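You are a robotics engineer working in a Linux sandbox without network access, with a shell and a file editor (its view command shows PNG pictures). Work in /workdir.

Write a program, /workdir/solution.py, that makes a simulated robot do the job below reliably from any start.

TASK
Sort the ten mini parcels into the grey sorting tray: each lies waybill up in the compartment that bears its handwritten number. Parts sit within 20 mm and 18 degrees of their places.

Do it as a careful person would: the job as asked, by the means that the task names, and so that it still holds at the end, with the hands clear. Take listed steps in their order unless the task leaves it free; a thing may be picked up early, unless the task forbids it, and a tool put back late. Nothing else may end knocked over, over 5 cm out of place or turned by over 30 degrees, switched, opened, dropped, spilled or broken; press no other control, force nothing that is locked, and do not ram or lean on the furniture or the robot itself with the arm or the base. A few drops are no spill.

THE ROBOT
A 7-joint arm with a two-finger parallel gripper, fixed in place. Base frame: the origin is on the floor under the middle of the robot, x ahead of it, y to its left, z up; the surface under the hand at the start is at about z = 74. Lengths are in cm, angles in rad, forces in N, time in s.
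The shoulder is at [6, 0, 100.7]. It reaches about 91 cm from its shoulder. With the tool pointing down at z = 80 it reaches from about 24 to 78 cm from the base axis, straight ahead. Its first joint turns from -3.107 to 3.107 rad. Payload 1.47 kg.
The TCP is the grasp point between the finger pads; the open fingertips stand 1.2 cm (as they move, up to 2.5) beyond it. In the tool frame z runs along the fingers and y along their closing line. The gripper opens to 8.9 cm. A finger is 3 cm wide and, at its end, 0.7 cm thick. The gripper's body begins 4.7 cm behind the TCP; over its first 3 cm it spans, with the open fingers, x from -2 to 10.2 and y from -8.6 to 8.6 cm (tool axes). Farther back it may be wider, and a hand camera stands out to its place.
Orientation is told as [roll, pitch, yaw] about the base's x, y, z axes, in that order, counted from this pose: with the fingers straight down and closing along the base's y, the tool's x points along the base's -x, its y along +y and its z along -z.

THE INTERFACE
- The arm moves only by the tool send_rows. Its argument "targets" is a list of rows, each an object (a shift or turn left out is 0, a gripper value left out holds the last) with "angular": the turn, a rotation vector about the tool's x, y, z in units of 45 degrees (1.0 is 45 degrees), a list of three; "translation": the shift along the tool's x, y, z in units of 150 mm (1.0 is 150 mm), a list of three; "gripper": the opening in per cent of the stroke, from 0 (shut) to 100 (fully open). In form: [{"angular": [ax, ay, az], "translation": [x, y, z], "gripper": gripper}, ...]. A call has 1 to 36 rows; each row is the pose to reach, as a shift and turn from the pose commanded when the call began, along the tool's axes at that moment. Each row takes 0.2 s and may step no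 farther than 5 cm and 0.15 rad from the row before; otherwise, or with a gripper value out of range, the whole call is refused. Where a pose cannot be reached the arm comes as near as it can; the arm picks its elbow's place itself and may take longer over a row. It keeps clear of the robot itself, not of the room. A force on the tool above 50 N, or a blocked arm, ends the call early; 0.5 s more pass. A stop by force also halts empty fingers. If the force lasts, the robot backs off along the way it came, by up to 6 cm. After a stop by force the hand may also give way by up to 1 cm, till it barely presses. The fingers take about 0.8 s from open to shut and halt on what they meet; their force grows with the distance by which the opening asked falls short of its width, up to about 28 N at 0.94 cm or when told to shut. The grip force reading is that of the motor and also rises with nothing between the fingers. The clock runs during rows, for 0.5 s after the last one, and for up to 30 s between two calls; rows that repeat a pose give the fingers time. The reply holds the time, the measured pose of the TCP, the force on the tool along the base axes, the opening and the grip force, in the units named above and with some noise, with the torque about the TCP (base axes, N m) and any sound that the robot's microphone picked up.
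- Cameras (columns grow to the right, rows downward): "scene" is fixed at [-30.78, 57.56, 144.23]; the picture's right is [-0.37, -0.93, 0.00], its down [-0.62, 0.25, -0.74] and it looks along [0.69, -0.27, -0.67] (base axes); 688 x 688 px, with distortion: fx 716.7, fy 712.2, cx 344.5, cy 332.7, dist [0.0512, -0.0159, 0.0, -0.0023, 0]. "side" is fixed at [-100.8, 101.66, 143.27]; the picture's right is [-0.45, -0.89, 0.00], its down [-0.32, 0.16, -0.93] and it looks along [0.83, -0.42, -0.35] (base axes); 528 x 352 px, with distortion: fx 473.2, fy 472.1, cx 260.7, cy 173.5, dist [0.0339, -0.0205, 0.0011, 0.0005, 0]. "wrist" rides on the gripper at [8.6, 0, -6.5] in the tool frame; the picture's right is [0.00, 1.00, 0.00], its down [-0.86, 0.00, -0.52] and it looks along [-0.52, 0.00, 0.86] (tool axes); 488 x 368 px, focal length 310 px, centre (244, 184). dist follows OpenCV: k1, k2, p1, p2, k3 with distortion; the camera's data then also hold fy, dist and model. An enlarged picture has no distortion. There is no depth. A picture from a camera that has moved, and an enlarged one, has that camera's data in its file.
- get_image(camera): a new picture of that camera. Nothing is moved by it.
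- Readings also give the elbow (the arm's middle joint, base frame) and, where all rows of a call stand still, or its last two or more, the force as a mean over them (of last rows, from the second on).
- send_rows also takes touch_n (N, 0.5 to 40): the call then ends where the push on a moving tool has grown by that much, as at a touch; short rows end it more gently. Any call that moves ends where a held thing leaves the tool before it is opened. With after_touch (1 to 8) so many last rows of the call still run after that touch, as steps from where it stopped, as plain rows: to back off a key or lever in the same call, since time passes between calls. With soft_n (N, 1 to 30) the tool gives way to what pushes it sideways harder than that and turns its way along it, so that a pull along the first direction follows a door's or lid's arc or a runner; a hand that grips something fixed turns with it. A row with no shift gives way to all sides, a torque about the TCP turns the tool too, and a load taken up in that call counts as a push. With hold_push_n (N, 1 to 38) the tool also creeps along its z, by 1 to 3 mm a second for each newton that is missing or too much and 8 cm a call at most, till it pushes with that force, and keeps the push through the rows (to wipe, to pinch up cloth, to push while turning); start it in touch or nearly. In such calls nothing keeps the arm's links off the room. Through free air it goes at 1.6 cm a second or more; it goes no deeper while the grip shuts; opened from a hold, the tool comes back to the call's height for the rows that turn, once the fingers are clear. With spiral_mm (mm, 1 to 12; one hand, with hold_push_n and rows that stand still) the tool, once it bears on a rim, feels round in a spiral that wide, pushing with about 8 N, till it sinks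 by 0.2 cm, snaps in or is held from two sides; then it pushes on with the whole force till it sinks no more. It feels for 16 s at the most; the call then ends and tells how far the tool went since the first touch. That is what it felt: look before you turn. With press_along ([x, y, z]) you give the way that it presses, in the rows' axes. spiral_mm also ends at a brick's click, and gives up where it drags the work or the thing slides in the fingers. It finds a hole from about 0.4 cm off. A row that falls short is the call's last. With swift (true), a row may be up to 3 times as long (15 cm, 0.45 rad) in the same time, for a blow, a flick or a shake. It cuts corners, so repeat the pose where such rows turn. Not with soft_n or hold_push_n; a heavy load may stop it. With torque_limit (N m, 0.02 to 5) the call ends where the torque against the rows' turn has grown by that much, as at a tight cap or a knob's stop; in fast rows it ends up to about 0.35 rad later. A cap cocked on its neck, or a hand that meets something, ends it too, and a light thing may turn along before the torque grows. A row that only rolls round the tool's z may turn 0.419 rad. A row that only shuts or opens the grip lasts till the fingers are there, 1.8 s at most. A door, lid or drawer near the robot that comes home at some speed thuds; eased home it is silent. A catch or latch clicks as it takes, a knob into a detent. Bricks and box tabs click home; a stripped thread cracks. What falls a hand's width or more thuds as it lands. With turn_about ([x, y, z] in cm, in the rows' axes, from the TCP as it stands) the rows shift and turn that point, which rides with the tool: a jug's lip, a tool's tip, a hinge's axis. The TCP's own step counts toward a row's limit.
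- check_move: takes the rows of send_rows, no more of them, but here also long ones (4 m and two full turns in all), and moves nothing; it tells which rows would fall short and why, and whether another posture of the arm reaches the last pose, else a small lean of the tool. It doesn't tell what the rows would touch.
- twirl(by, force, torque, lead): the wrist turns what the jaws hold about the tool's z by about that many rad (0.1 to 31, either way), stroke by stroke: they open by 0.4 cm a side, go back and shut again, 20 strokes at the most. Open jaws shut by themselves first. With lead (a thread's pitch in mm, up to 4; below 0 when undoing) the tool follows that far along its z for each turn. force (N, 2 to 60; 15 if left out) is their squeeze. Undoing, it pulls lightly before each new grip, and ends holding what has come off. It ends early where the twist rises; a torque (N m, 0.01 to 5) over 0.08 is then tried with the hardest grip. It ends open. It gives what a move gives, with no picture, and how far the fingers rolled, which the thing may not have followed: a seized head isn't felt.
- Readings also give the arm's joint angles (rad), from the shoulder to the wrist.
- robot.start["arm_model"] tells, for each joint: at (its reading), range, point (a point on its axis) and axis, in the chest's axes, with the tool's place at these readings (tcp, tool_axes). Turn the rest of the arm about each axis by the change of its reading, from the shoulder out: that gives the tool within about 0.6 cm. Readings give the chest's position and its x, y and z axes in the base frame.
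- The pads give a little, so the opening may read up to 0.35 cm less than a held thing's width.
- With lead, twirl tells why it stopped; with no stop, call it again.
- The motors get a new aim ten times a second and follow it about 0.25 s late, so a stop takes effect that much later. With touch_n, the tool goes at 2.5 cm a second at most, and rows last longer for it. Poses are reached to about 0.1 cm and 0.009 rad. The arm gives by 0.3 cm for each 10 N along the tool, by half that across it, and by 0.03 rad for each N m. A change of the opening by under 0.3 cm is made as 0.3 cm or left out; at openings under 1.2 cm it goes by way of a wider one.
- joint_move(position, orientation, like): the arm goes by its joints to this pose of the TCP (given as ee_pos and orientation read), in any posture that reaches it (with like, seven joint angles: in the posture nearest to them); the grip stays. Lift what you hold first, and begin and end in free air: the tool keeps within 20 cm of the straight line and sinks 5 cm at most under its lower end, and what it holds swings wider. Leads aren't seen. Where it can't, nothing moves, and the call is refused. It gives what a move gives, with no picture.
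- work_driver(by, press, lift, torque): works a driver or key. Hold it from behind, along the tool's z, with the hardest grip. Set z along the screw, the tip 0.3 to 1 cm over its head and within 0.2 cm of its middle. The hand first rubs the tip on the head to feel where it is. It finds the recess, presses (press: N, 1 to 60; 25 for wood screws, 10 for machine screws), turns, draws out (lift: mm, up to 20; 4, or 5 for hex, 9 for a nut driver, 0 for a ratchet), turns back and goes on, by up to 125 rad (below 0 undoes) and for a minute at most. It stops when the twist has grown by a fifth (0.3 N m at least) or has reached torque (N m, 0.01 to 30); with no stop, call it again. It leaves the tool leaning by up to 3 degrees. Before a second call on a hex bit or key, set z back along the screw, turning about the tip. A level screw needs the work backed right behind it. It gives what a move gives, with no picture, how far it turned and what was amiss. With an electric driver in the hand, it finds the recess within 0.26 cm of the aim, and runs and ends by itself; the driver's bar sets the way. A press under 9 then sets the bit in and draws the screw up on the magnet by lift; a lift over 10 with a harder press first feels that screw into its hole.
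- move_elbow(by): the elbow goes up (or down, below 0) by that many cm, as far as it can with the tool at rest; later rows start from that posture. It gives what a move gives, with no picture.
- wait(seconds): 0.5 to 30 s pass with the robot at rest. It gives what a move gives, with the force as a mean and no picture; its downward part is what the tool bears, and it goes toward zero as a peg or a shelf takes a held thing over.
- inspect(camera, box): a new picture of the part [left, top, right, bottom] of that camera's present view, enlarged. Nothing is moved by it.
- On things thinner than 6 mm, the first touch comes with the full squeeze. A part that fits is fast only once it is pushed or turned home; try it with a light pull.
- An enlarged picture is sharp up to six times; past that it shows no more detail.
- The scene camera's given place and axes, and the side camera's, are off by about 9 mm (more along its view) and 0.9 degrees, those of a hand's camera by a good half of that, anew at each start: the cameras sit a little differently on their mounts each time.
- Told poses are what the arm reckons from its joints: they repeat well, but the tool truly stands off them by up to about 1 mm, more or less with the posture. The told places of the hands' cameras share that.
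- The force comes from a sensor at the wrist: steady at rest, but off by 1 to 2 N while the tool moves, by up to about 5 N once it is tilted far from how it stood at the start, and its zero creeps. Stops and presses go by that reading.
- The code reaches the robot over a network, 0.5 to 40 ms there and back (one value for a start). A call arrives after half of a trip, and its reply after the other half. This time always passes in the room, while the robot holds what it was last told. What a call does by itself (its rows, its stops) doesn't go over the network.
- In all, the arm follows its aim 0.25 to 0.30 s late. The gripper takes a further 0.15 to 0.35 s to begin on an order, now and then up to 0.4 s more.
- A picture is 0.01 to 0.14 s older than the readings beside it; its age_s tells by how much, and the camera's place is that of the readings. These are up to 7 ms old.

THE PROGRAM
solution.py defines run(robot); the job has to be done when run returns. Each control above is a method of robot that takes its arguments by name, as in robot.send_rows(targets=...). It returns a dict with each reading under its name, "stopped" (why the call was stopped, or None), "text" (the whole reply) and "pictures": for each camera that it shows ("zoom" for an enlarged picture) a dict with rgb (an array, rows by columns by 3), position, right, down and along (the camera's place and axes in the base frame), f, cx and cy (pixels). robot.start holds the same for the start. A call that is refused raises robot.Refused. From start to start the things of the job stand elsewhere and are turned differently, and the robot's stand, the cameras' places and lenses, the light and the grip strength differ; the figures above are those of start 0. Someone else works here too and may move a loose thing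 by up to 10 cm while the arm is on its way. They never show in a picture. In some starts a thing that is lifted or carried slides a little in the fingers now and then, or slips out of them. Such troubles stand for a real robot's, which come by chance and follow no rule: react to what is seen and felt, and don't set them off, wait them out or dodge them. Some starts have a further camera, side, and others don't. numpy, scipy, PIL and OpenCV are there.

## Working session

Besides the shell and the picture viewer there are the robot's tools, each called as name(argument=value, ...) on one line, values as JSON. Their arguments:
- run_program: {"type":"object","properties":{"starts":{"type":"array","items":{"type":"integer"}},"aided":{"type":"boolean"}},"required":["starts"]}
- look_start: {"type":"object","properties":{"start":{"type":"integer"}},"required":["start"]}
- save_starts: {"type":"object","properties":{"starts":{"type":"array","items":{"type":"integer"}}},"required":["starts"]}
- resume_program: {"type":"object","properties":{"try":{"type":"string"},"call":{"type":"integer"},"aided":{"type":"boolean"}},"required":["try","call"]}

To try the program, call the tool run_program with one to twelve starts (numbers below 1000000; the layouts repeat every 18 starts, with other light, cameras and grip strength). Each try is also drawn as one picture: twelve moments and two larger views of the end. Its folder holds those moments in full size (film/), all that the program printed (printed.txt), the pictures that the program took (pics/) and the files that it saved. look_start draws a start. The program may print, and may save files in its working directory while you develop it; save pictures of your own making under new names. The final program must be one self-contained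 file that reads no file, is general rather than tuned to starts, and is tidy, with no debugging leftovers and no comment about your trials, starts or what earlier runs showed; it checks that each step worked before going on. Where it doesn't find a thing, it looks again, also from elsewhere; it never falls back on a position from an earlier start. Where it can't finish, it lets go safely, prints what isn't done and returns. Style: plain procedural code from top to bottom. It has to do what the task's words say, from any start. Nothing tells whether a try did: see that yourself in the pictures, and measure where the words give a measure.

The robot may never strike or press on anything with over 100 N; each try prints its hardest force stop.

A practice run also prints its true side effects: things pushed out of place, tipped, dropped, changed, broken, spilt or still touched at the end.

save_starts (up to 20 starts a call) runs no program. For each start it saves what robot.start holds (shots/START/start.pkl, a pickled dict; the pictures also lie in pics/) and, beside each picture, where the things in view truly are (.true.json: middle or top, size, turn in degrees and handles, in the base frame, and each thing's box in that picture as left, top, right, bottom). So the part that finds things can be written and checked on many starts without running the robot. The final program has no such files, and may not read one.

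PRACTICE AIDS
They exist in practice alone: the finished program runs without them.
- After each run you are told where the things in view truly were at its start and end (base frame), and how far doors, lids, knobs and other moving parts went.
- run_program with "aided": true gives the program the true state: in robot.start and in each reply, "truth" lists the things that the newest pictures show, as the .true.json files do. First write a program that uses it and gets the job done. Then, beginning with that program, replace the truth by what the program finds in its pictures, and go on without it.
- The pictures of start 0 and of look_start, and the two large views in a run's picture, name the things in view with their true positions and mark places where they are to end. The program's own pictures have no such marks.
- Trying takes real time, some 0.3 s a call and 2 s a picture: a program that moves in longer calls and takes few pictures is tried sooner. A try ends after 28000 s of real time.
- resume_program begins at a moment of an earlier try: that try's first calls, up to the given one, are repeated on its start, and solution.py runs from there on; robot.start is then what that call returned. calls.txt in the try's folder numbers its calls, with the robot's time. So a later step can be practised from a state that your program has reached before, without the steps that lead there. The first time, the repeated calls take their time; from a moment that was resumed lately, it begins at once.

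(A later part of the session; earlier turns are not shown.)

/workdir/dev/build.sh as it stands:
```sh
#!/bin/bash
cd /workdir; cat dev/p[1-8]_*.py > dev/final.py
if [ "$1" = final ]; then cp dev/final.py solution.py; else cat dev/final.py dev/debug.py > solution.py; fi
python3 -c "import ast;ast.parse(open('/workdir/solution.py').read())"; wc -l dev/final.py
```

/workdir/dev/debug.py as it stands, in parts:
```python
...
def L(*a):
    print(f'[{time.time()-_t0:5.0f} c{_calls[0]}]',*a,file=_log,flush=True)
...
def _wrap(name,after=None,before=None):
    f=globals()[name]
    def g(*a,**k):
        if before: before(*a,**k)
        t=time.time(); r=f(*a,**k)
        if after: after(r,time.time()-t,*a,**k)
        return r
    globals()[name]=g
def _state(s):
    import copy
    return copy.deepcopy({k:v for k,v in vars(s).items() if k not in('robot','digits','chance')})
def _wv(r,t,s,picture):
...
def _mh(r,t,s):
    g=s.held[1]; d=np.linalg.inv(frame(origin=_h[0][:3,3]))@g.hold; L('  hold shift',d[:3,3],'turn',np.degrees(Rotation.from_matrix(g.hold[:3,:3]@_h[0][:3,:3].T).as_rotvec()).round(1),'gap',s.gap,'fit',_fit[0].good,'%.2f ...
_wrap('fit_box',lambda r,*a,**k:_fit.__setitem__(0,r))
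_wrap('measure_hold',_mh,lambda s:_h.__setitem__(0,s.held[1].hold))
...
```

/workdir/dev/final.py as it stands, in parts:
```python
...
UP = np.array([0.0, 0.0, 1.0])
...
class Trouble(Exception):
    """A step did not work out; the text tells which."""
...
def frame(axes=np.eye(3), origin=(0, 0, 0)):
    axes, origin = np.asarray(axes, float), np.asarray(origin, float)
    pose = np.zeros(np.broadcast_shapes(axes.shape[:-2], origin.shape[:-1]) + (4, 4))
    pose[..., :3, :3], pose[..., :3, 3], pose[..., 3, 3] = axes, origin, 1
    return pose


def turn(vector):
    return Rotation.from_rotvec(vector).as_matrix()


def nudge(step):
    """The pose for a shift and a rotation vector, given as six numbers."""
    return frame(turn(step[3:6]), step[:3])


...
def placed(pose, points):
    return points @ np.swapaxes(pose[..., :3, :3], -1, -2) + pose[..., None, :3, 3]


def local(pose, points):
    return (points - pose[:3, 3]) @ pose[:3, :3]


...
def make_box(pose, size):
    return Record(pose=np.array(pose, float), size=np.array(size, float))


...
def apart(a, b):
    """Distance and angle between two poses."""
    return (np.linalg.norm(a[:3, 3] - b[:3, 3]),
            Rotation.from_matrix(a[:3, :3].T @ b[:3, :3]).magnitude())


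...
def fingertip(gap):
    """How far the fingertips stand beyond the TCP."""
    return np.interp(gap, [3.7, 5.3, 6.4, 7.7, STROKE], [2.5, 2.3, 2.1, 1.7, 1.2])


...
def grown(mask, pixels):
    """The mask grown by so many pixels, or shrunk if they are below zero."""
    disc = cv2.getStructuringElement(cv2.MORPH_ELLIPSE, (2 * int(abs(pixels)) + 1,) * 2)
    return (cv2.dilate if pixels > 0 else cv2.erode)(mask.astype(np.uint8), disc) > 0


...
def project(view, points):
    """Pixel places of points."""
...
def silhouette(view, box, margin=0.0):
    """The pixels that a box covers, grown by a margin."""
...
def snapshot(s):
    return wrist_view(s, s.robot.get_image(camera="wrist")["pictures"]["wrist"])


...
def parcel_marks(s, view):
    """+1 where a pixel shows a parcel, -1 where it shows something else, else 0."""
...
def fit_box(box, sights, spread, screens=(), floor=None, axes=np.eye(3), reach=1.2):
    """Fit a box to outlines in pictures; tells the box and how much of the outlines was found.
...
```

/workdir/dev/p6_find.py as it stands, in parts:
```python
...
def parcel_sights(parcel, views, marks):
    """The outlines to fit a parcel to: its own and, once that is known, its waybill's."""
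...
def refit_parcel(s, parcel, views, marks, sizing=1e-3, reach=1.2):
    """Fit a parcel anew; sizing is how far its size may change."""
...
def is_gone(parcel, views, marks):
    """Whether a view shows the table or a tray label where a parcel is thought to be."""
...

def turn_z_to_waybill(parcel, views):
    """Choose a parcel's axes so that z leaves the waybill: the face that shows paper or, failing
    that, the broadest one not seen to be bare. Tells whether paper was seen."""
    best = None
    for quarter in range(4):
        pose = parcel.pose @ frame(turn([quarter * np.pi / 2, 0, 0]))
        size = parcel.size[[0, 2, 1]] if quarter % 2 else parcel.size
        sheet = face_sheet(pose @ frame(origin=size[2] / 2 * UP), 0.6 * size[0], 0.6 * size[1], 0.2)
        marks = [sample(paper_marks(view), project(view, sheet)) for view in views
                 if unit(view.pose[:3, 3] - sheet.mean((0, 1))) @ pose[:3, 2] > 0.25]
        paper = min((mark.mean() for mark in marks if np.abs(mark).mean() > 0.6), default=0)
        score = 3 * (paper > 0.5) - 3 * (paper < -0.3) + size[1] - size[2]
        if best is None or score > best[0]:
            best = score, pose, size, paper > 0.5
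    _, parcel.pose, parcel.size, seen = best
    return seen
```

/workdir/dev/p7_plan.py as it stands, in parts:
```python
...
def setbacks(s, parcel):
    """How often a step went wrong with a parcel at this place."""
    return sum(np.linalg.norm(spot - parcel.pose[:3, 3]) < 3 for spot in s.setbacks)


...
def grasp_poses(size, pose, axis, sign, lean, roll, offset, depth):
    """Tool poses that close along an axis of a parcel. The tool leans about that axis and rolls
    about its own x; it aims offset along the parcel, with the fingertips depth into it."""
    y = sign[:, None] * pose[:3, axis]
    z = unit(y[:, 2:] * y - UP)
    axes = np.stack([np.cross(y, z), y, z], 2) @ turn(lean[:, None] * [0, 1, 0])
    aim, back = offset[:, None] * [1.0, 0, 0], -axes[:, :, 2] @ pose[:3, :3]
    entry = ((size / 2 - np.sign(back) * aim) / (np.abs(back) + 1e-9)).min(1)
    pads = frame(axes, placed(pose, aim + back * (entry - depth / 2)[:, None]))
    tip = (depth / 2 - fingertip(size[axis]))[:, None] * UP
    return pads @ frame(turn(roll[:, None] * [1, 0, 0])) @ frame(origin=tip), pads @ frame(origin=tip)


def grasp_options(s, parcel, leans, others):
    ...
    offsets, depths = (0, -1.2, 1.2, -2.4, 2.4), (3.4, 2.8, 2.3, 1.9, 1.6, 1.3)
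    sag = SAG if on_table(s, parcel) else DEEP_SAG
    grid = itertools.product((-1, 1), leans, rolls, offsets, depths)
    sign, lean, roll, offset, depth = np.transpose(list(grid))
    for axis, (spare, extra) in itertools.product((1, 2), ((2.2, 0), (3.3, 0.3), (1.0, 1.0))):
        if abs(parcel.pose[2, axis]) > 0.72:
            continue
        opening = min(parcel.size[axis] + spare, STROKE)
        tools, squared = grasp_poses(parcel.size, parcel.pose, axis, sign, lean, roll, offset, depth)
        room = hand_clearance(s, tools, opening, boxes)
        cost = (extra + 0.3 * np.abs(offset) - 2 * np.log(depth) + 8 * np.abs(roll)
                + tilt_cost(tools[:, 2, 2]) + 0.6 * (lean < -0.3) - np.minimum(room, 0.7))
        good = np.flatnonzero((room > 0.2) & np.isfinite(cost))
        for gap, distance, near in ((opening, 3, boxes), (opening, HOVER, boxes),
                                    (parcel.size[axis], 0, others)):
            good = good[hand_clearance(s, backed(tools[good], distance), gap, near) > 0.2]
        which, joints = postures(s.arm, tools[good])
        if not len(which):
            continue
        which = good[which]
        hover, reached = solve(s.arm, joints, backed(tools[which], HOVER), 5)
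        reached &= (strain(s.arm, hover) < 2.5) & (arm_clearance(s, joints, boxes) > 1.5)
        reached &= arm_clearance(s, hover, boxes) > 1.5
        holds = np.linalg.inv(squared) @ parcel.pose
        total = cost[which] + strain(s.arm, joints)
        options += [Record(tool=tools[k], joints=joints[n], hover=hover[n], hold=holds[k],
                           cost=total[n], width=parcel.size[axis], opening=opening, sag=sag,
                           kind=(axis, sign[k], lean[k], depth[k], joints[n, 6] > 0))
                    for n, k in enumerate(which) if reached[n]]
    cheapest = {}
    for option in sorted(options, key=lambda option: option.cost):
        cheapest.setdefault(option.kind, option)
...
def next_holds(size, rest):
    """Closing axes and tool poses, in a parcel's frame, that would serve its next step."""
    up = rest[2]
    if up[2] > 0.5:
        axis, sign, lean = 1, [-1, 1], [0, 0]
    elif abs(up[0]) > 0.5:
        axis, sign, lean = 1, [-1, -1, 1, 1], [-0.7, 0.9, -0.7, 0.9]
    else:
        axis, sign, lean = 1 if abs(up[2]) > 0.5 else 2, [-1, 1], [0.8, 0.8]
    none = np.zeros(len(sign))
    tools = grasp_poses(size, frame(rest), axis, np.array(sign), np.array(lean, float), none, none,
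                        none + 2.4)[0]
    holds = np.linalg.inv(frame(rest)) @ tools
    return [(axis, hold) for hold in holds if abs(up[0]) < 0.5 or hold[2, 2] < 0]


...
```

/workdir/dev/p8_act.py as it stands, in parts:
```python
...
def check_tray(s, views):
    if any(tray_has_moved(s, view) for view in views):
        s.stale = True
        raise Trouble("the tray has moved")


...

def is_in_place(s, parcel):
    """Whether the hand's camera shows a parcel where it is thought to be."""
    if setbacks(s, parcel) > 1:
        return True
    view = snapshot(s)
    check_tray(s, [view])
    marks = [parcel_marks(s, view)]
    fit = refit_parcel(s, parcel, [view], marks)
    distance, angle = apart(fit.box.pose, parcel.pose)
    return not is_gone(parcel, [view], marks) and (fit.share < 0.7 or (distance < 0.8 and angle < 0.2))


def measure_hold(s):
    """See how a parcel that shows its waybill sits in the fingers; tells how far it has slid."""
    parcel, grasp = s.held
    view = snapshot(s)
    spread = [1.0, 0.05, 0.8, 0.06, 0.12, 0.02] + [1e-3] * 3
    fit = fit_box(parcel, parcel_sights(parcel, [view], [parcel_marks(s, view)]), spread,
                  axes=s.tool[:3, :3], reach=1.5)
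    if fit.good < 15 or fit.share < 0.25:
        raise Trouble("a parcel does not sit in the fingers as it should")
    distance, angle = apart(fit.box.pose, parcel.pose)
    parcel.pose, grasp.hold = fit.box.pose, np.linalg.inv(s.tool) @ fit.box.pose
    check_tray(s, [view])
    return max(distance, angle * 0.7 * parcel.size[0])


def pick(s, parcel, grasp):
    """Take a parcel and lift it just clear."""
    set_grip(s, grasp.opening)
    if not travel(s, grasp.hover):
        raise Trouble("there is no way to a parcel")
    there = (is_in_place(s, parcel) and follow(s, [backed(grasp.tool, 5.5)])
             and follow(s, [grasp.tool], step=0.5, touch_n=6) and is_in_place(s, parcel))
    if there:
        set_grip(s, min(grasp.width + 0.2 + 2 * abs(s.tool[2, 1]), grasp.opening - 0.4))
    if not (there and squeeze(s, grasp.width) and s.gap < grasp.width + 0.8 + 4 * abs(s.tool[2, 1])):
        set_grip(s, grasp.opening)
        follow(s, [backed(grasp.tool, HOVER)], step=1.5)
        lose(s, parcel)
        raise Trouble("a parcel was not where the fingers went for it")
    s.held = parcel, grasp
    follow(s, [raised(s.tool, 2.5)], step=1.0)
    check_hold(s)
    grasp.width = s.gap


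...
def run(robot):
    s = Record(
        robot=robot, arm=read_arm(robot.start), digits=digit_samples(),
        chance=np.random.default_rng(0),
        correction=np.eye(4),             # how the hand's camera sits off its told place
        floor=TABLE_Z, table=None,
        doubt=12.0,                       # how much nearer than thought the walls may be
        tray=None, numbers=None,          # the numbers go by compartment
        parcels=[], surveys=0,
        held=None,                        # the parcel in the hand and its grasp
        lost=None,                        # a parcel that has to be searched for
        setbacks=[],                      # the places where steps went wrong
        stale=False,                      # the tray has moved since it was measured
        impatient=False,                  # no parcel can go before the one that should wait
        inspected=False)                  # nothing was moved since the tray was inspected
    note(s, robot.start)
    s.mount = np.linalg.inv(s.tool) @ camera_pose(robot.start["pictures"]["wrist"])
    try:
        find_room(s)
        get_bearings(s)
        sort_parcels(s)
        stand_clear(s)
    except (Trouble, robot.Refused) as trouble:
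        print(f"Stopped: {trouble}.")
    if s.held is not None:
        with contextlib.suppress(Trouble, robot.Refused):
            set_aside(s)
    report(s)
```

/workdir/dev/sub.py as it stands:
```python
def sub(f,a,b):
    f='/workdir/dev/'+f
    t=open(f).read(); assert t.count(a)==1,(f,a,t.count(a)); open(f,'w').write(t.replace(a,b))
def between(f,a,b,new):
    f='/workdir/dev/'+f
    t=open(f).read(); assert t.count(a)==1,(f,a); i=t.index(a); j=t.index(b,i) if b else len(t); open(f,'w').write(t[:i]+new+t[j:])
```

View /workdir/viz/a.png

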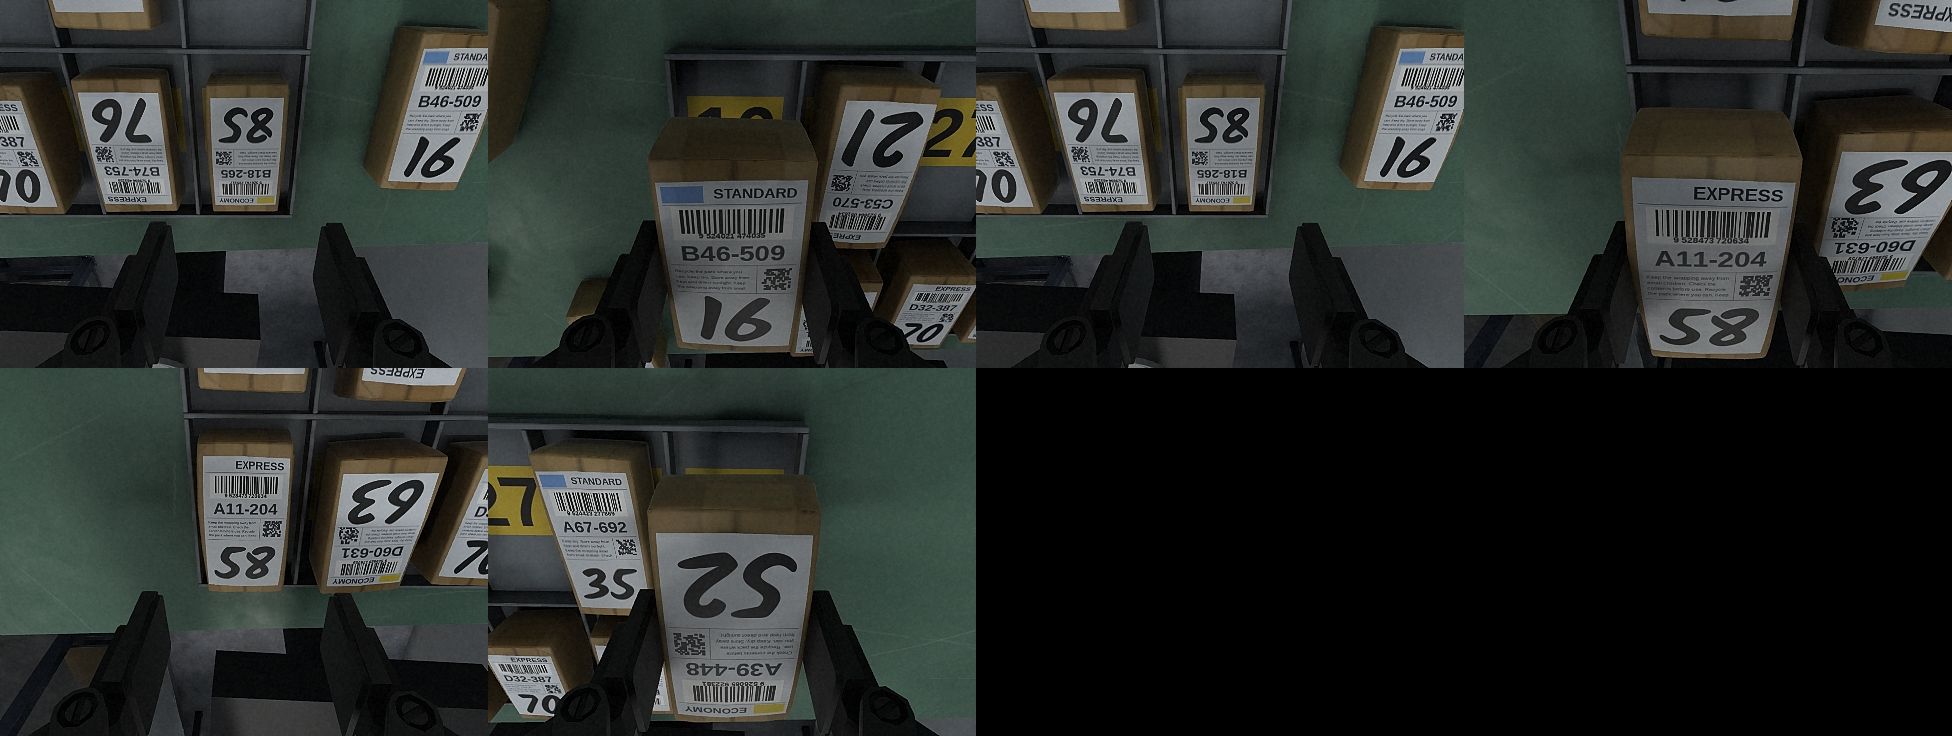

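```bash
cd /workdir && awk -F'[c\\]]' '$2>=548 && $2<=630' runs/021_start7/log.txt | grep -E "hold|squeeze|plan|lowered" | cut -c1-230; echo; grep -h -A3 -E "plan .*grasp \[ *-?[0-9]+\. +-?(1[4-9]|2[0-9])\. " runs/012*/log.txt runs/02*/log.txt | grep -E "plan|squeeze" | grep -B1 squeeze | cut -c1-190 | head -40
```

```text
[  881 c549]   plan 0.2s grasps 128 goals 330 tray True -> grasp [-176.   -0.    0.] 1.6 open 7.6 cost -1.4 goal [-15.61   4.48   3.36] up [-0.  0.  1.] hand [-176.    0.    0.] level 7.3
[  892 c555]   squeeze True steps 1 gap 5.4 of 5.44 asked 5.26 F 11.2
[  895 c557]   squeeze True steps 1 gap 5.35 of 5.44 asked 4.95 F 14.4
[  904 c559]   hold shift [-0.2   0.02  0.23] turn [-0.6 -1.5 -0.5] gap 5.35 fit 82 0.80
[  906 c561]   squeeze False steps 1 gap 4.56 of 5.35 asked 4.54 F 0.1
[  939 c585]   plan 0.1s grasps 122 goals 330 tray True -> grasp [-164.    0.    0.] 1.9 open 7.7 cost -1.7 goal [-16.31  -7.4    3.4 ] up [ 0. -0.  1.] hand [-176.    0.    0.] level 4.0
[  949 c591]   squeeze True steps 1 gap 5.52 of 5.53 asked 5.26 F 7.4
[  954 c594]   hold shift [0.14 0.02 0.07] turn [0.1 0.3 0.2] gap 5.49 fit 81 0.82
[  962 c597]   lowered True dz 0.02 touch F 8.1 [ 0.62  0.08 -0.08  2.56  0.01  0.51  0.45]
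[  978 c610]   plan 0.1s grasps 70 goals 330 tray True -> grasp [67. -0. -0.] 1.3 open 7.9 cost -0.8 goal [13.17  3.25  3.09] up [-0.  0.  1.] hand [-176.    0.    0.] level 7.3
[  993 c619]   squeeze True steps 2 gap 5.57 of 5.72 asked 5.15 F 14.8
[ 1006 c622]   hold shift [-0.14 -0.04  0.05] turn [-0.3 -1.  -0.1] gap 5.57 fit 79 0.75
[ 1016 c625]   lowered True dz 0.09 touch F 14.4 [-0.01  0.31 -0.17  2.23  0.12  0.58 -0.34]

[  190 c130]   plan 0.2s grasps 50 goals 330 tray True -> grasp [42. 16.  0.] 1.3 open 7.9 cost 1.3 goal [12.14  9.46  3.14] up [-0. -0.  1.] hand [44. -0.  0.] level 6.0
[  204 c142]   squeeze True steps 3 gap 5.84 of 5.65 asked 5.28 F 14.8
[  278 c198]   plan 0.2s grasps 86 goals 330 tray True -> grasp [  5. -26.   0.] 1.9 open 7.7 cost -1.4 goal [-16.15  -7.44   3.5 ] up [-0.  0.  1.] hand [ 4.  0. -0.] level 2.7
[  292 c208]   squeeze True steps 3 gap 5.49 of 5.48 asked 5.38 F 10.7
[  443 c285]   plan 0.1s grasps 27 goals 330 tray True -> grasp [-122.  -16.   10.] 1.3 open 7.9 cost 2.2 goal [16.43  9.45  3.43] up [-0. -0.  1.] hand [-132.    0.   10.] level 5.6
[  453 c294]   squeeze True steps 2 gap 6.03 of 5.68 asked 5.67 F 10.5
[  345 c348]   plan 0.2s grasps 32 goals 346 tray False -> grasp [94. 14.  0.] 1.6 open 7.8 cost -0.4 goal [-33.43   4.58   2.92] up [0. 0. 1.] hand [94. -0. -0.] level 7.6
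[  357 c357]   squeeze True steps 4 gap 5.43 of 5.65 asked 4.84 F 10.5
[  115 c133]   plan 0.2s grasps 49 goals 330 tray True -> grasp [-126.  -16.    0.] 1.3 open 7.9 cost 1.5 goal [15.23  5.71  3.05] up [-0. -0.  1.] hand [-134.   -0.    0.] level 7.3
[  122 c145]   squeeze True steps 3 gap 5.88 of 5.73 asked 5.35 F 14.9
--
[  969 c657]   plan 0.1s grasps 1 goals 330 tray True -> grasp [ 93. -17. -10.] 1.3 open 7.9 cost 1.2 goal [-13.67  14.92   3.85] up [0.  0.3 1. ] hand [-86.  19. -10.] level 4.0
[  973 c659]   squeeze False steps 1 gap 4.96 of 5.80 asked 4.94 F 0.1
```

```bash
cd /workdir && rm -rf dev/bak3 && mkdir dev/bak3 && cp dev/p[1-8]_*.py dev/bak3/ && python3 - <<'EOF'
exec(open('/workdir/dev/sub.py').read())
sub('p6_find.py','''def turn_z_to_waybill(parcel, views):''','''def print_spots(view, mask):
    """The pixel places and the looks of telling spots of print within a mask."""
    grey = view.rgb[..., 1].astype(np.float32) + 4
    even = np.clip(128 * grey / cv2.GaussianBlur(grey, (0, 0), 12), 0, 255).astype(np.uint8)
    clear = mask & ~grown(view.hidden, 4)
    spots, looks = cv2.SIFT_create().detectAndCompute(even, clear.astype(np.uint8))
    return np.array([spot.pt for spot in spots]), looks


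def follow_print(box, before, after):
    """The pose of a box that the hand has carried from one view to another, from the print on its
    top; None if too little of that is found again."""
    def misses(step):
        pixels = project(after, placed(carried @ nudge(step), points))
        return np.r_[(pixels - new).ravel(), step * [0.3, 0.3, 0.3, 3, 3, 3]]

    top = make_box(box.pose @ frame(origin=box.size[2] / 2 * UP), (box.size - 0.8) * [1, 1, 0])
    old, old_looks = print_spots(before, silhouette(before, top))
    new, new_looks = print_spots(after, silhouette(before, top, 3.0))
    if min(len(old), len(new)) < 15:
        return None
    pairs = np.array([(best.queryIdx, best.trainIdx)
                      for best, second in cv2.BFMatcher().knnMatch(old_looks, new_looks, 2)
                      if best.distance < 0.8 * second.distance])
    if len(pairs) < 15:
        return None
    agree = cv2.findHomography(old[pairs[:, 0]], new[pairs[:, 1]], cv2.RANSAC, 1.5)[1].ravel() > 0
    if agree.sum() < 15:
        return None
    old, new = old[pairs[agree, 0]], new[pairs[agree, 1]]
    camera = np.linalg.inv(box.pose) @ before.pose
    rays = np.c_[(old - before.centre) / before.f, np.ones(len(old))] @ camera[:3, :3].T
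    points = camera[:3, 3] + rays * (box.size[2] / 2 - camera[2, 3]) / rays[:, 2:]
    carried = after.pose @ np.linalg.inv(camera)
    return carried @ nudge(optimize.least_squares(misses, np.zeros(6)).x)


def turn_z_to_waybill(parcel, views):''')
A='p8_act.py'
between(A,'def is_in_place(s, parcel):','def pick(s, parcel, grasp):','''def is_in_place(s, parcel):
    """Whether the hand's camera shows a parcel where it is thought to be."""
    view = snapshot(s)
    s.sighting = make_box(parcel.pose, parcel.size), view
    if setbacks(s, parcel) > 1:
        return True
    check_tray(s, [view])
    marks = [parcel_marks(s, view)]
    fit = refit_parcel(s, parcel, [view], marks)
    distance, angle = apart(fit.box.pose, parcel.pose)
    return not is_gone(parcel, [view], marks) and (fit.share < 0.7 or (distance < 0.8 and angle < 0.2))


def measure_hold(s):
    """See how a parcel that shows its waybill sits in the fingers; tells how far it has slid."""
    parcel, grasp = s.held
    view = snapshot(s)
    pose = follow_print(*s.sighting, view)
    if pose is None:
        sights = parcel_sights(parcel, [view], [parcel_marks(s, view)])
        spread = [1.0, 0.05, 0.8, 0.06, 0.12, 0.02] + [1e-3] * 3
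        fit = fit_box(parcel, sights, spread, axes=s.tool[:3, :3], reach=1.5)
        if fit.good < 15 or fit.share < 0.25:
            raise Trouble("a parcel does not sit in the fingers as it should")
        pose = fit.box.pose
    between_pads = placed(s.tool, (fingertip(s.gap) - 0.8) * UP[None])
    pose = pose @ frame(origin=local(pose, between_pads)[0] * [0, 1, 0])
    distance, angle = apart(pose, parcel.pose)
    parcel.pose, grasp.hold = pose, np.linalg.inv(s.tool) @ pose
    check_tray(s, [view])
    return max(distance, angle * 0.7 * parcel.size[0])


''')
sub(A,'''        lost=None, ''','''        sighting=None,                    # its box and the hand's view just before it was taken
        lost=None, ''')
P='p7_plan.py'
sub(P,'''    return pads @ frame(turn(roll[:, None] * [1, 0, 0])) @ frame(origin=tip), pads @ frame(origin=tip)
''','''    return pads @ frame(turn(roll[:, None] * [1, 0, 0])) @ frame(origin=tip)
''')
sub(P,'tools, squared = grasp_poses(','tools = grasp_poses(')
sub(P,'np.linalg.inv(squared) @ parcel.pose','np.linalg.inv(tools) @ parcel.pose')
sub(P,'''none + 2.4)[0]''','''none + 2.4)''')
sub(P,'''        good = np.flatnonzero((room > 0.2) & np.isfinite(cost))
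''','''        bite = depth - parcel.size[axis] / 2 * np.tan(np.abs(roll))     # of the higher finger
        good = np.flatnonzero((room > 0.2) & (bite > 0.4) & np.isfinite(cost))
''')
sub('debug.py',"('robot','digits','chance')","('robot','digits','chance','sighting')")
sub('debug.py',""",'fit',_fit[0].good,'%.2f'%_fit[0].share)
_wrap('fit_box'""",""")
_wrap('follow_print',lambda r,*a:L('  PRINT LOST') if r is None else None)
_wrap('fit_box'""")
EOF
dev/build.sh; (timeout 560 python3 viz/mc.py "[2,20,38,56,74,92,0,1,3,4]" 1.8 > /tmp/a.txt & timeout 560 python3 viz/mc.py "range(5,18)" 1.8 > /tmp/b.txt; wait; cat /tmp/a.txt /tmp/b.txt); grep -l -E "grasp \[ *-?[0-9]+\. +-?16\. " runs/012*/log.txt
```

```text
2019 dev/final.py
2 18 0 33s []
20 18 0 36s []
38 119 2 36s []
56 18 0 37s []
74 19 0 35s []
92 18 0 32s []
0 18 0 24s []
1 18 0 37s []
3 18 0 32s []
4 118 2 28s []
5 18 0 34s []
6 18 0 34s []
7 18 0 30s []
8 19 0 24s []
9 18 0 33s []
10 19 0 32s []
11 18 0 36s []
12 18 0 34s []
13 18 0 28s []
14 18 0 35s []
15 18 0 31s []
16 18 0 31s []
17 18 0 30s []
runs/012_start10/log.txt
runs/012_start9/log.txt
```

```bash
cd /workdir && ls dev && cat dev/build.sh && wc -l dev/p*.py solution.py && ls runs | tail -5
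```

```text
bak1
bak2
bak3
base0.py
build.sh
collect.py
debug.py
final.py
p1_head.py
p2_arm.py
p3_move.py
p4_see.py
p5_read.py
p6_find.py
p7_plan.py
p8_act.py
probe.py
sub.py
t_drop.py
t_nudge.py
t_room.py
t_slide.py
#!/bin/bash
cd /workdir; cat dev/p[1-8]_*.py > dev/final.py
if [ "$1" = final ]; then cp dev/final.py solution.py; else cat dev/final.py dev/debug.py > solution.py; fi
python3 -c "import ast;ast.parse(open('/workdir/solution.py').read())"; wc -l dev/final.py
   104 dev/p1_head.py
   144 dev/p2_arm.py
   114 dev/p3_move.py
   297 dev/p4_see.py
   171 dev/p5_read.py
   373 dev/p6_find.py
   358 dev/p7_plan.py
   458 dev/p8_act.py
    26 dev/probe.py
  2091 solution.py
  4136 total
022_start23
024_start20
024_start38
024_start56
024_start74
```

```bash
cd /workdir && cat dev/p8_act.py
```

```text
# ---------------------------------------------------------------- looking

def look_over(s, stations):
    """Pictures of the table; a station is a target and an eye, each as x, y in the table's frame."""
    pictures = []
    for target, eye in stations:
        eyes = [[eye[0] * k, eye[1] - back, height] for k, back, height in
                ((1, 0, 36), (0.85, 4, 34), (1, -6, 34), (0.6, 8, 32))]
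        spot, *eyes = placed(s.table.pose, np.array([[*target, 1], *eyes]))
        if aim_camera(s, spot, eyes):
            note(s, s.robot.wait(seconds=0.5))
            pictures.append(s.robot.get_image(camera="wrist")["pictures"]["wrist"])
    return pictures


def survey(s):
    """Pictures of the whole table, from other places each time."""
    s.surveys += 1
    rng, end = np.random.default_rng(s.surveys), s.table.size[0] / 2
    half = np.array([((end - 12, 6), (end - 16, 4)), ((end - 12, -2), (end - 12, -12)),
                     ((end - 20, 4), (end - 32, -4)), ((14, 0), (18, -12)), ((8, 0), (8, 4))])
    stations = np.concatenate([half, [((0, 0), (0, -8))], half[::-1] * [-1, 1]])
    stations[:, 1] += rng.uniform(-5, 5, (len(stations), 2)) * (s.surveys > 1)
    return look_over(s, stations if local(s.table.pose, s.tool[:3, 3])[0] > 0 else stations[::-1])


def look_at(s, spot, sides, distance=24):
    """Views of a spot from the given sides: level directions, as long as the slope wanted."""
    views = []
    for side in sides:
        eyes = [spot + far * unit(UP + k * turn(swing * UP) @ side) for k, swing, far in
                ((1, 0, distance), (0.8, 0.5, distance), (0.8, -0.5, distance), (0.45, 0, distance + 3),
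                 (0, 0, distance + 4))]
        inward = unit((s.arm.points[0] - spot) * [1, 1, 0])
        if aim_camera(s, spot, eyes + [spot + (distance + 4) * unit(UP + 0.6 * inward + 0.3 * side)]):
            views.append(snapshot(s))
    return views


def find_room(s):
    """Find the table roughly by a fixed camera, then measure it from over its middle."""
    fixed = [picture for name, picture in s.robot.start["pictures"].items() if name != "wrist"]
    for picture in sorted(fixed, key=lambda picture: -picture["rgb"].size):
        if s.table is None and colour_cast(picture) is not None:
            s.table = find_table(s, [make_view(picture, colour_cast(picture))])
    if s.table is None:
        raise Trouble("the table was not found")
    pictures, way = [], 1 if local(s.table.pose, s.tool[:3, 3])[0] > 0 else -1
    for back in (8, 2, 14):
        pictures += look_over(s, [((32 * x, 2), (14 * x, -back)) for x in (way, 0, -way)])
        casts = [cast for cast in map(colour_cast, pictures) if cast is not None]
        if len(casts) >= 3:
            s.cast = np.median(casts, 0)
            if refit_table(s, [wrist_view(s, picture) for picture in pictures]):
                s.doubt = 2.5
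                return
    raise Trouble("the table could not be measured")


def get_bearings(s):
    """Find the tray and its numbers, and the parcels."""
    pictures = []
    for _ in range(3):
        pictures += survey(s)
        casts = [cast for cast in map(colour_cast, pictures) if cast is not None]
        s.cast = np.median(casts + [s.cast], 0)
        s.tray = find_tray(s, [wrist_view(s, picture) for picture in pictures])
        if s.tray is None:
            continue
        x, y, _ = local(s.table.pose, s.tray.pose[:3, 3])
        pictures += look_over(s, [((x, y), (x + side, y - 8)) for side in (-20, 20)])
        views = [wrist_view(s, picture) for picture in pictures]
        rough = calibrate(s, views, [(view, tray_marks(s, view), whole) for view in views], (), 1.8)
        fine = calibrate(s, views, label_sights(s, views), tray_walls(s), 0.6)
        s.numbers = read_labels(s, views) if rough or fine else None
        if s.numbers is not None:
            refit_table(s, views)
            s.doubt = 0.0
            update_parcels(s, views)
            return
    raise Trouble("the tray and its numbers were not found")


def take_stock(s):
    """Look over the whole table again for the tray and the parcels."""
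    views = [wrist_view(s, picture) for picture in survey(s)]
    if any(tray_has_moved(s, view) for view in views):
        tray = find_tray(s, views)
        if tray is None:
            raise Trouble("the tray was not found")
        for parcel in s.parcels:
            if is_sorted(s, parcel):
                parcel.pose = tray.pose @ np.linalg.inv(s.tray.pose) @ parcel.pose
        s.tray = tray
    s.stale = s.inspected = False
    update_parcels(s, views)


def check_tray(s, views):
    if any(tray_has_moved(s, view) for view in views):
        s.stale = True
        raise Trouble("the tray has moved")


def study(s, parcel):
    """Measure a parcel from close by, find its waybill and read it if it is up."""
    spot, up = parcel.pose[:3, 3], upward_axis(parcel.pose)
    across = unit(parcel.pose[:3, 1 if abs(up[2]) > 0.5 else 2] * [1, 1, 0])
    along = np.cross(UP, across)
    sides = [0.7 * across + 0.25 * along, -0.7 * across + 0.25 * along, -0.3 * along]
    if not on_table(s, parcel):
        sides.insert(2, 0.7 * along)
    views = look_at(s, spot, sides)
    if len(views) < 2:
        raise Trouble("a parcel could not be looked at")
    check_tray(s, views)
    marks = [parcel_marks(s, view) for view in views]
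    fit = refit_parcel(s, parcel, views, marks, 0.4 if parcel.paper is None else 1e-3)
    parcel.pose, parcel.size = fit.box.pose, fit.box.size
    doubtful = fit.share < 0.7 or is_gone(parcel, views, marks)
    if doubtful:
        s.parcels = [other for other in s.parcels if other is not parcel]
    update_parcels(s, views, parcel if doubtful else None)
    found = min(s.parcels, key=lambda other: np.linalg.norm(other.pose[:3, 3] - spot), default=None)
    if found is None or np.linalg.norm(found.pose[:3, 3] - spot) > 4:
        s.lost = parcel if len(s.parcels) < PARCEL_COUNT else None
        raise Trouble("a parcel is no longer where it was")
    has_waybill = found.paper is not None or turn_z_to_waybill(found, views)
    if has_waybill and found.misfit is None and found.pose[2, 2] > 0.98:
        if not read_waybill(s, found, close_up(s, views[-1], found)) and setbacks(s, found) < 2:
            raise Trouble("a waybill could not be read")
    assign_numbers(s)
    return found


def look_for_lost(s):
    """Search for the lost parcel round the place where it last was."""
    parcel, s.lost = s.lost, None
    follow(s, [withdrawn(s.tool, 3)])
    sides = 0.5 * turn(np.arange(3)[:, None] * 2.1 * UP)[:, 0]
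    views = look_at(s, np.r_[parcel.pose[:2, 3], s.floor + 2], sides, 28)
    if any(tray_has_moved(s, view) for view in views):
        take_stock(s)
    if views:
        update_parcels(s, views, parcel)


# ---------------------------------------------------------------- picking and placing

def lose(s, parcel):
    """Forget a parcel, so that it is searched for round the place where it last was."""
    s.parcels = [other for other in s.parcels if other is not parcel]
    s.held, s.lost = None, parcel


def check_hold(s):
    """Make sure that the parcel is still between the fingers."""
    parcel, grasp = s.held
    parcel.pose, grasp.tool, grasp.joints = s.tool @ grasp.hold, s.tool, s.joints
    if not squeeze(s, grasp.width):
        lose(s, parcel)
        raise Trouble("a parcel slipped out of the fingers")


def is_in_place(s, parcel):
    """Whether the hand's camera shows a parcel where it is thought to be."""
    view = snapshot(s)
    s.sighting = make_box(parcel.pose, parcel.size), view
    if setbacks(s, parcel) > 1:
        return True
    check_tray(s, [view])
    marks = [parcel_marks(s, view)]
    fit = refit_parcel(s, parcel, [view], marks)
    distance, angle = apart(fit.box.pose, parcel.pose)
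    return not is_gone(parcel, [view], marks) and (fit.share < 0.7 or (distance < 0.8 and angle < 0.2))


def measure_hold(s):
    """See how a parcel that shows its waybill sits in the fingers; tells how far it has slid."""
    parcel, grasp = s.held
    view = snapshot(s)
    pose = follow_print(*s.sighting, view)
    if pose is None:
        sights = parcel_sights(parcel, [view], [parcel_marks(s, view)])
        spread = [1.0, 0.05, 0.8, 0.06, 0.12, 0.02] + [1e-3] * 3
        fit = fit_box(parcel, sights, spread, axes=s.tool[:3, :3], reach=1.5)
        if fit.good < 15 or fit.share < 0.25:
            raise Trouble("a parcel does not sit in the fingers as it should")
        pose = fit.box.pose
    between_pads = placed(s.tool, (fingertip(s.gap) - 0.8) * UP[None])
    pose = pose @ frame(origin=local(pose, between_pads)[0] * [0, 1, 0])
    distance, angle = apart(pose, parcel.pose)
    parcel.pose, grasp.hold = pose, np.linalg.inv(s.tool) @ pose
    check_tray(s, [view])
    return max(distance, angle * 0.7 * parcel.size[0])


def pick(s, parcel, grasp):
    """Take a parcel and lift it just clear."""
    set_grip(s, grasp.opening)
    if not travel(s, grasp.hover):
        raise Trouble("there is no way to a parcel")
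    there = (is_in_place(s, parcel) and follow(s, [backed(grasp.tool, 5.5)])
             and follow(s, [grasp.tool], step=0.5, touch_n=6) and is_in_place(s, parcel))
    if there:
        set_grip(s, min(grasp.width + 0.2 + 2 * abs(s.tool[2, 1]), grasp.opening - 0.4))
    if not (there and squeeze(s, grasp.width) and s.gap < grasp.width + 0.8 + 4 * abs(s.tool[2, 1])):
        set_grip(s, grasp.opening)
        follow(s, [backed(grasp.tool, HOVER)], step=1.5)
        lose(s, parcel)
        raise Trouble("a parcel was not where the fingers went for it")
    s.held = parcel, grasp
    follow(s, [raised(s.tool, 2.5)], step=1.0)
    check_hold(s)
    grasp.width = s.gap


def carry(s, route):
    """Take the held parcel along a route; where that is stopped, go back, higher up."""
    arrived = follow(s, route, step=2.0)
    check_hold(s)
    if not arrived:
        passed = np.argmin([sum(apart(s.tool, pose)) for pose in route])
        follow(s, raised(np.array([s.tool, *route[passed::-1]]), DEEP_SAG), step=2.0)
        check_hold(s)
        s.held[1].sag = DEEP_SAG
        raise Trouble("a parcel could not be carried the way that was planned")


def lower(s, tool, allowance):
    """Let the held parcel down till it touches; if that is too soon, lift it again and tell False."""
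    above = raised(tool, s.tool[2, 3] - tool[2, 3])
    if follow(s, [above]) and follow(s, [raised(tool, 0.7)], step=0.45, touch_n=5):
        follow(s, [raised(tool, -0.6)], step=0.12, touch_n=3)
    check_hold(s)
    if s.tool[2, 3] - tool[2, 3] < allowance:
        return True
    s.held[1].sag = DEEP_SAG
    follow(s, [raised(s.tool, 3)], step=1.0)
    check_hold(s)
    return False


def release(s, spare):
    set_grip(s, s.gap + spare)
    s.held = None
    follow(s, [withdrawn(s.tool, HOVER)], step=1.5)


def check_placed(s, parcel, goal, in_tray):
    """See where a parcel has come to rest after it was let go in a goal pose."""
    parcel.pose = levelled(goal)
    parcel.pose[2, 3] = s.floor + in_tray * TRAY_SHEET + half_height(parcel.pose, parcel.size)
    view = snapshot(s)
    fit = refit_parcel(s, parcel, [view], [parcel_marks(s, view)])
    if fit.share > 0.6:
        parcel.pose = fit.box.pose
    else:
        lose(s, parcel)
    if not in_tray:
        parcel.paper = parcel.misfit = parcel.place = None


def place(s, plan):
    """Carry the held parcel to its goal and let it go there."""
    (parcel, grasp), goals = s.held, plan.goals
    for shift, tolerance in ((0, 0.6), (0, 1.0), (0.3, 1.0), (-0.3, 1.0)):
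        carry(s, plan.route)
        if not goals.in_tray or measure_hold(s) < tolerance:
            goal = plan.goal @ frame(origin=[shift * goals.in_tray, 0, 0])
            if lower(s, goal @ np.linalg.inv(grasp.hold), 0.9 if goals.in_tray else 1.5 + grasp.sag):
                release(s, 0.7 if goals.in_tray else 1.8)
                check_placed(s, parcel, goal, goals.in_tray)
                return
            if not goals.in_tray:
                goals.costs += 5 * (np.linalg.norm((goals.poses - goal)[:, :3, 3], axis=1) < 8)
        plan = plan_carry(s, parcel, [grasp], goals)
        if plan is None:
            break
    raise Trouble("a parcel could not be put where it was meant to go")


def set_aside(s):
    """Put what the hand holds down on the table or, with no way there, on what is below it."""
    parcel, grasp = s.held
    plan = plan_carry(s, parcel, [grasp], table_goals(s, parcel, [upward_axis(parcel.pose)]))
    try:
        if plan is not None:
            place(s, plan)
    finally:
        if s.held is not None:
            follow(s, [raised(s.tool, s.floor - corners(parcel)[:, 2].min() - 1)], step=0.3, touch_n=4)
            parcel.pose = s.tool @ grasp.hold
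            release(s, 1.0)
            lose(s, parcel)


def slide(s, parcel):
    """Slide a parcel out of a tight place with the shut fingertips: pressed lightly on its top
    where it lies on the table, and from its side where it is caught in the tray."""
    plan = plan_slide(s, parcel)
    if plan is None:
        raise Trouble("a parcel can't be taken where it lies")
    set_grip(s, 0)
    if not travel(s, plan.hover):
        raise Trouble("there is no way to a parcel")
    if not on_table(s, parcel):
        follow(s, [plan.tool, plan.shift @ plan.tool], step=0.25, touch_n=4)
    elif follow(s, [raised(plan.tool, 1.5)], step=0.5, touch_n=4):
        follow(s, [raised(plan.tool, -1.0)], step=0.1, touch_n=4)
        if s.stopped:
            pressed = raised(s.tool, -0.2)
            follow(s, [pressed, plan.shift @ pressed], step=0.3, touch_n=16)
            parcel.pose = plan.shift @ parcel.pose
    follow(s, [raised(s.tool, 6)], step=1.5)
    lose(s, parcel)


def advance(s, parcel):
    """Take one parcel one step nearer to its compartment."""
    spot = parcel.pose[:3, 3]
    try:
        parcel = study(s, parcel)
        if is_sorted(s, parcel) or must_wait(s, parcel):
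            return
        plan, s.inspected = plan_step(s, parcel), False
        if plan is not None:
            pick(s, parcel, plan.grasp)
            place(s, plan)
        elif setbacks(s, parcel):
            slide(s, parcel)
            s.setbacks.append(spot)
        else:
            raise Trouble("a parcel has too little room round it")
    except Trouble:
        s.setbacks.append(spot)
        raise


# ---------------------------------------------------------------- the job

def must_wait(s, parcel):
    """Whether a parcel that is ready for the tray should let another go first: the one that takes
    up its compartment, or the neighbour by a wall, for which the hand needs its room."""
    if parcel.place is None or parcel.pose[2, 2] < 0.7 or not on_table(s, parcel) or s.impatient:
        return False
    floors = compartments(s)
    filled = [other.place for other in s.parcels if is_sorted(s, other)]
    for place, floor in enumerate(floors):
        beside = 1 < np.linalg.norm(floor[:3, 3] - floors[parcel.place][:3, 3]) < 9
        linkage = placed(floor, np.array([[0, -7.8, 8], [0, 7.8, 8]]))
        if beside and place not in filled and room_clearance(s, linkage, 0, []) < 0:
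            return True
    return not compartment_is_free(s, parcel)


def next_parcel(s):
    """The parcel to deal with next: strays in the tray, then those that lie waybill up."""
    def rank(parcel):
        up = upward_axis(parcel.pose)
        stage = 0 if not on_table(s, parcel) else 1 if abs(up[0]) > 0.5 else 2 if up[2] > 0.5 else 3
        return (stage + 1.5 * setbacks(s, parcel) + 9 * must_wait(s, parcel)
                + np.linalg.norm(parcel.pose[:3, 3] - s.tool[:3, 3]) / 100)

    s.impatient = False
    left = [parcel for parcel in s.parcels if not is_sorted(s, parcel) and setbacks(s, parcel) < 7]
    parcel = min(left, key=rank, default=None)
    s.impatient = parcel is not None and must_wait(s, parcel)
    return parcel


def inspect_tray(s):
    """Measure the parcels in the tray again; one that is seen badly has to be read anew."""
    views = []
    for x in (-11, 0, 11):
        spot = placed(s.tray.pose, np.array([[x, 0, 3]]))[0]
        views += look_at(s, spot, [-0.2 * s.table.pose[:3, 1]], 22)
    check_tray(s, views)
    marks = update_parcels(s, views)
    for parcel in s.parcels:
        fit = refit_parcel(s, parcel, views, marks)
        parcel.pose = fit.box.pose
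        if fit.good < 20 or fit.share < 0.6:
            parcel.misfit = parcel.place = None
    s.inspected = True


def sort_parcels(s):
    """Work until all is sorted and inspected, or until nothing more can be done."""
    searches = 0
    for _ in range(90):
        try:
            if s.held is not None:
                set_aside(s)
            if s.lost is not None:
                look_for_lost(s)
            if s.stale or (len(s.parcels) < PARCEL_COUNT and searches < 2):
                take_stock(s)
                searches = searches + 1 if len(s.parcels) < PARCEL_COUNT else 0
                continue
            parcel = next_parcel(s)
            if parcel is not None:
                advance(s, parcel)
            elif s.inspected:
                return
            else:
                inspect_tray(s)
        except (Trouble, s.robot.Refused) as trouble:
            print(f"Trying again: {trouble}.")
    raise Trouble("too many steps went wrong")


def stand_clear(s):
    """Take the empty hand high over the robot's side of the table."""
    spot, eye = placed(s.table.pose, np.array([[0, 0, 1], [0, -8, 36]]))
    aim_camera(s, spot, [eye])


def report(s):
    filled = [parcel.place for parcel in s.parcels if is_sorted(s, parcel)]
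    if len(filled) == PARCEL_COUNT:
        print("All ten parcels lie waybill up in their compartments.")
    elif filled:
        missing = [number for place, number in enumerate(s.numbers) if place not in filled]
        print(f"Not done: the parcels numbered {missing} are not sorted.")
    else:
        print("Not done: no parcel is sorted.")


def run(robot):
    s = Record(
        robot=robot, arm=read_arm(robot.start), digits=digit_samples(),
        chance=np.random.default_rng(0),
        correction=np.eye(4),             # how the hand's camera sits off its told place
        floor=TABLE_Z, table=None,
        doubt=12.0,                       # how much nearer than thought the walls may be
        tray=None, numbers=None,          # the numbers go by compartment
        parcels=[], surveys=0,
        held=None,                        # the parcel in the hand and its grasp
        sighting=None,                    # its box and the hand's view just before it was taken
        lost=None,                        # a parcel that has to be searched for
        setbacks=[],                      # the places where steps went wrong
        stale=False,                      # the tray has moved since it was measured
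        impatient=False,                  # no parcel can go before the one that should wait
        inspected=False)                  # nothing was moved since the tray was inspected
    note(s, robot.start)
    s.mount = np.linalg.inv(s.tool) @ camera_pose(robot.start["pictures"]["wrist"])
    try:
        find_room(s)
        get_bearings(s)
        sort_parcels(s)
        stand_clear(s)
    except (Trouble, robot.Refused) as trouble:
        print(f"Stopped: {trouble}.")
    if s.held is not None:
        with contextlib.suppress(Trouble, robot.Refused):
            set_aside(s)
    report(s)
```

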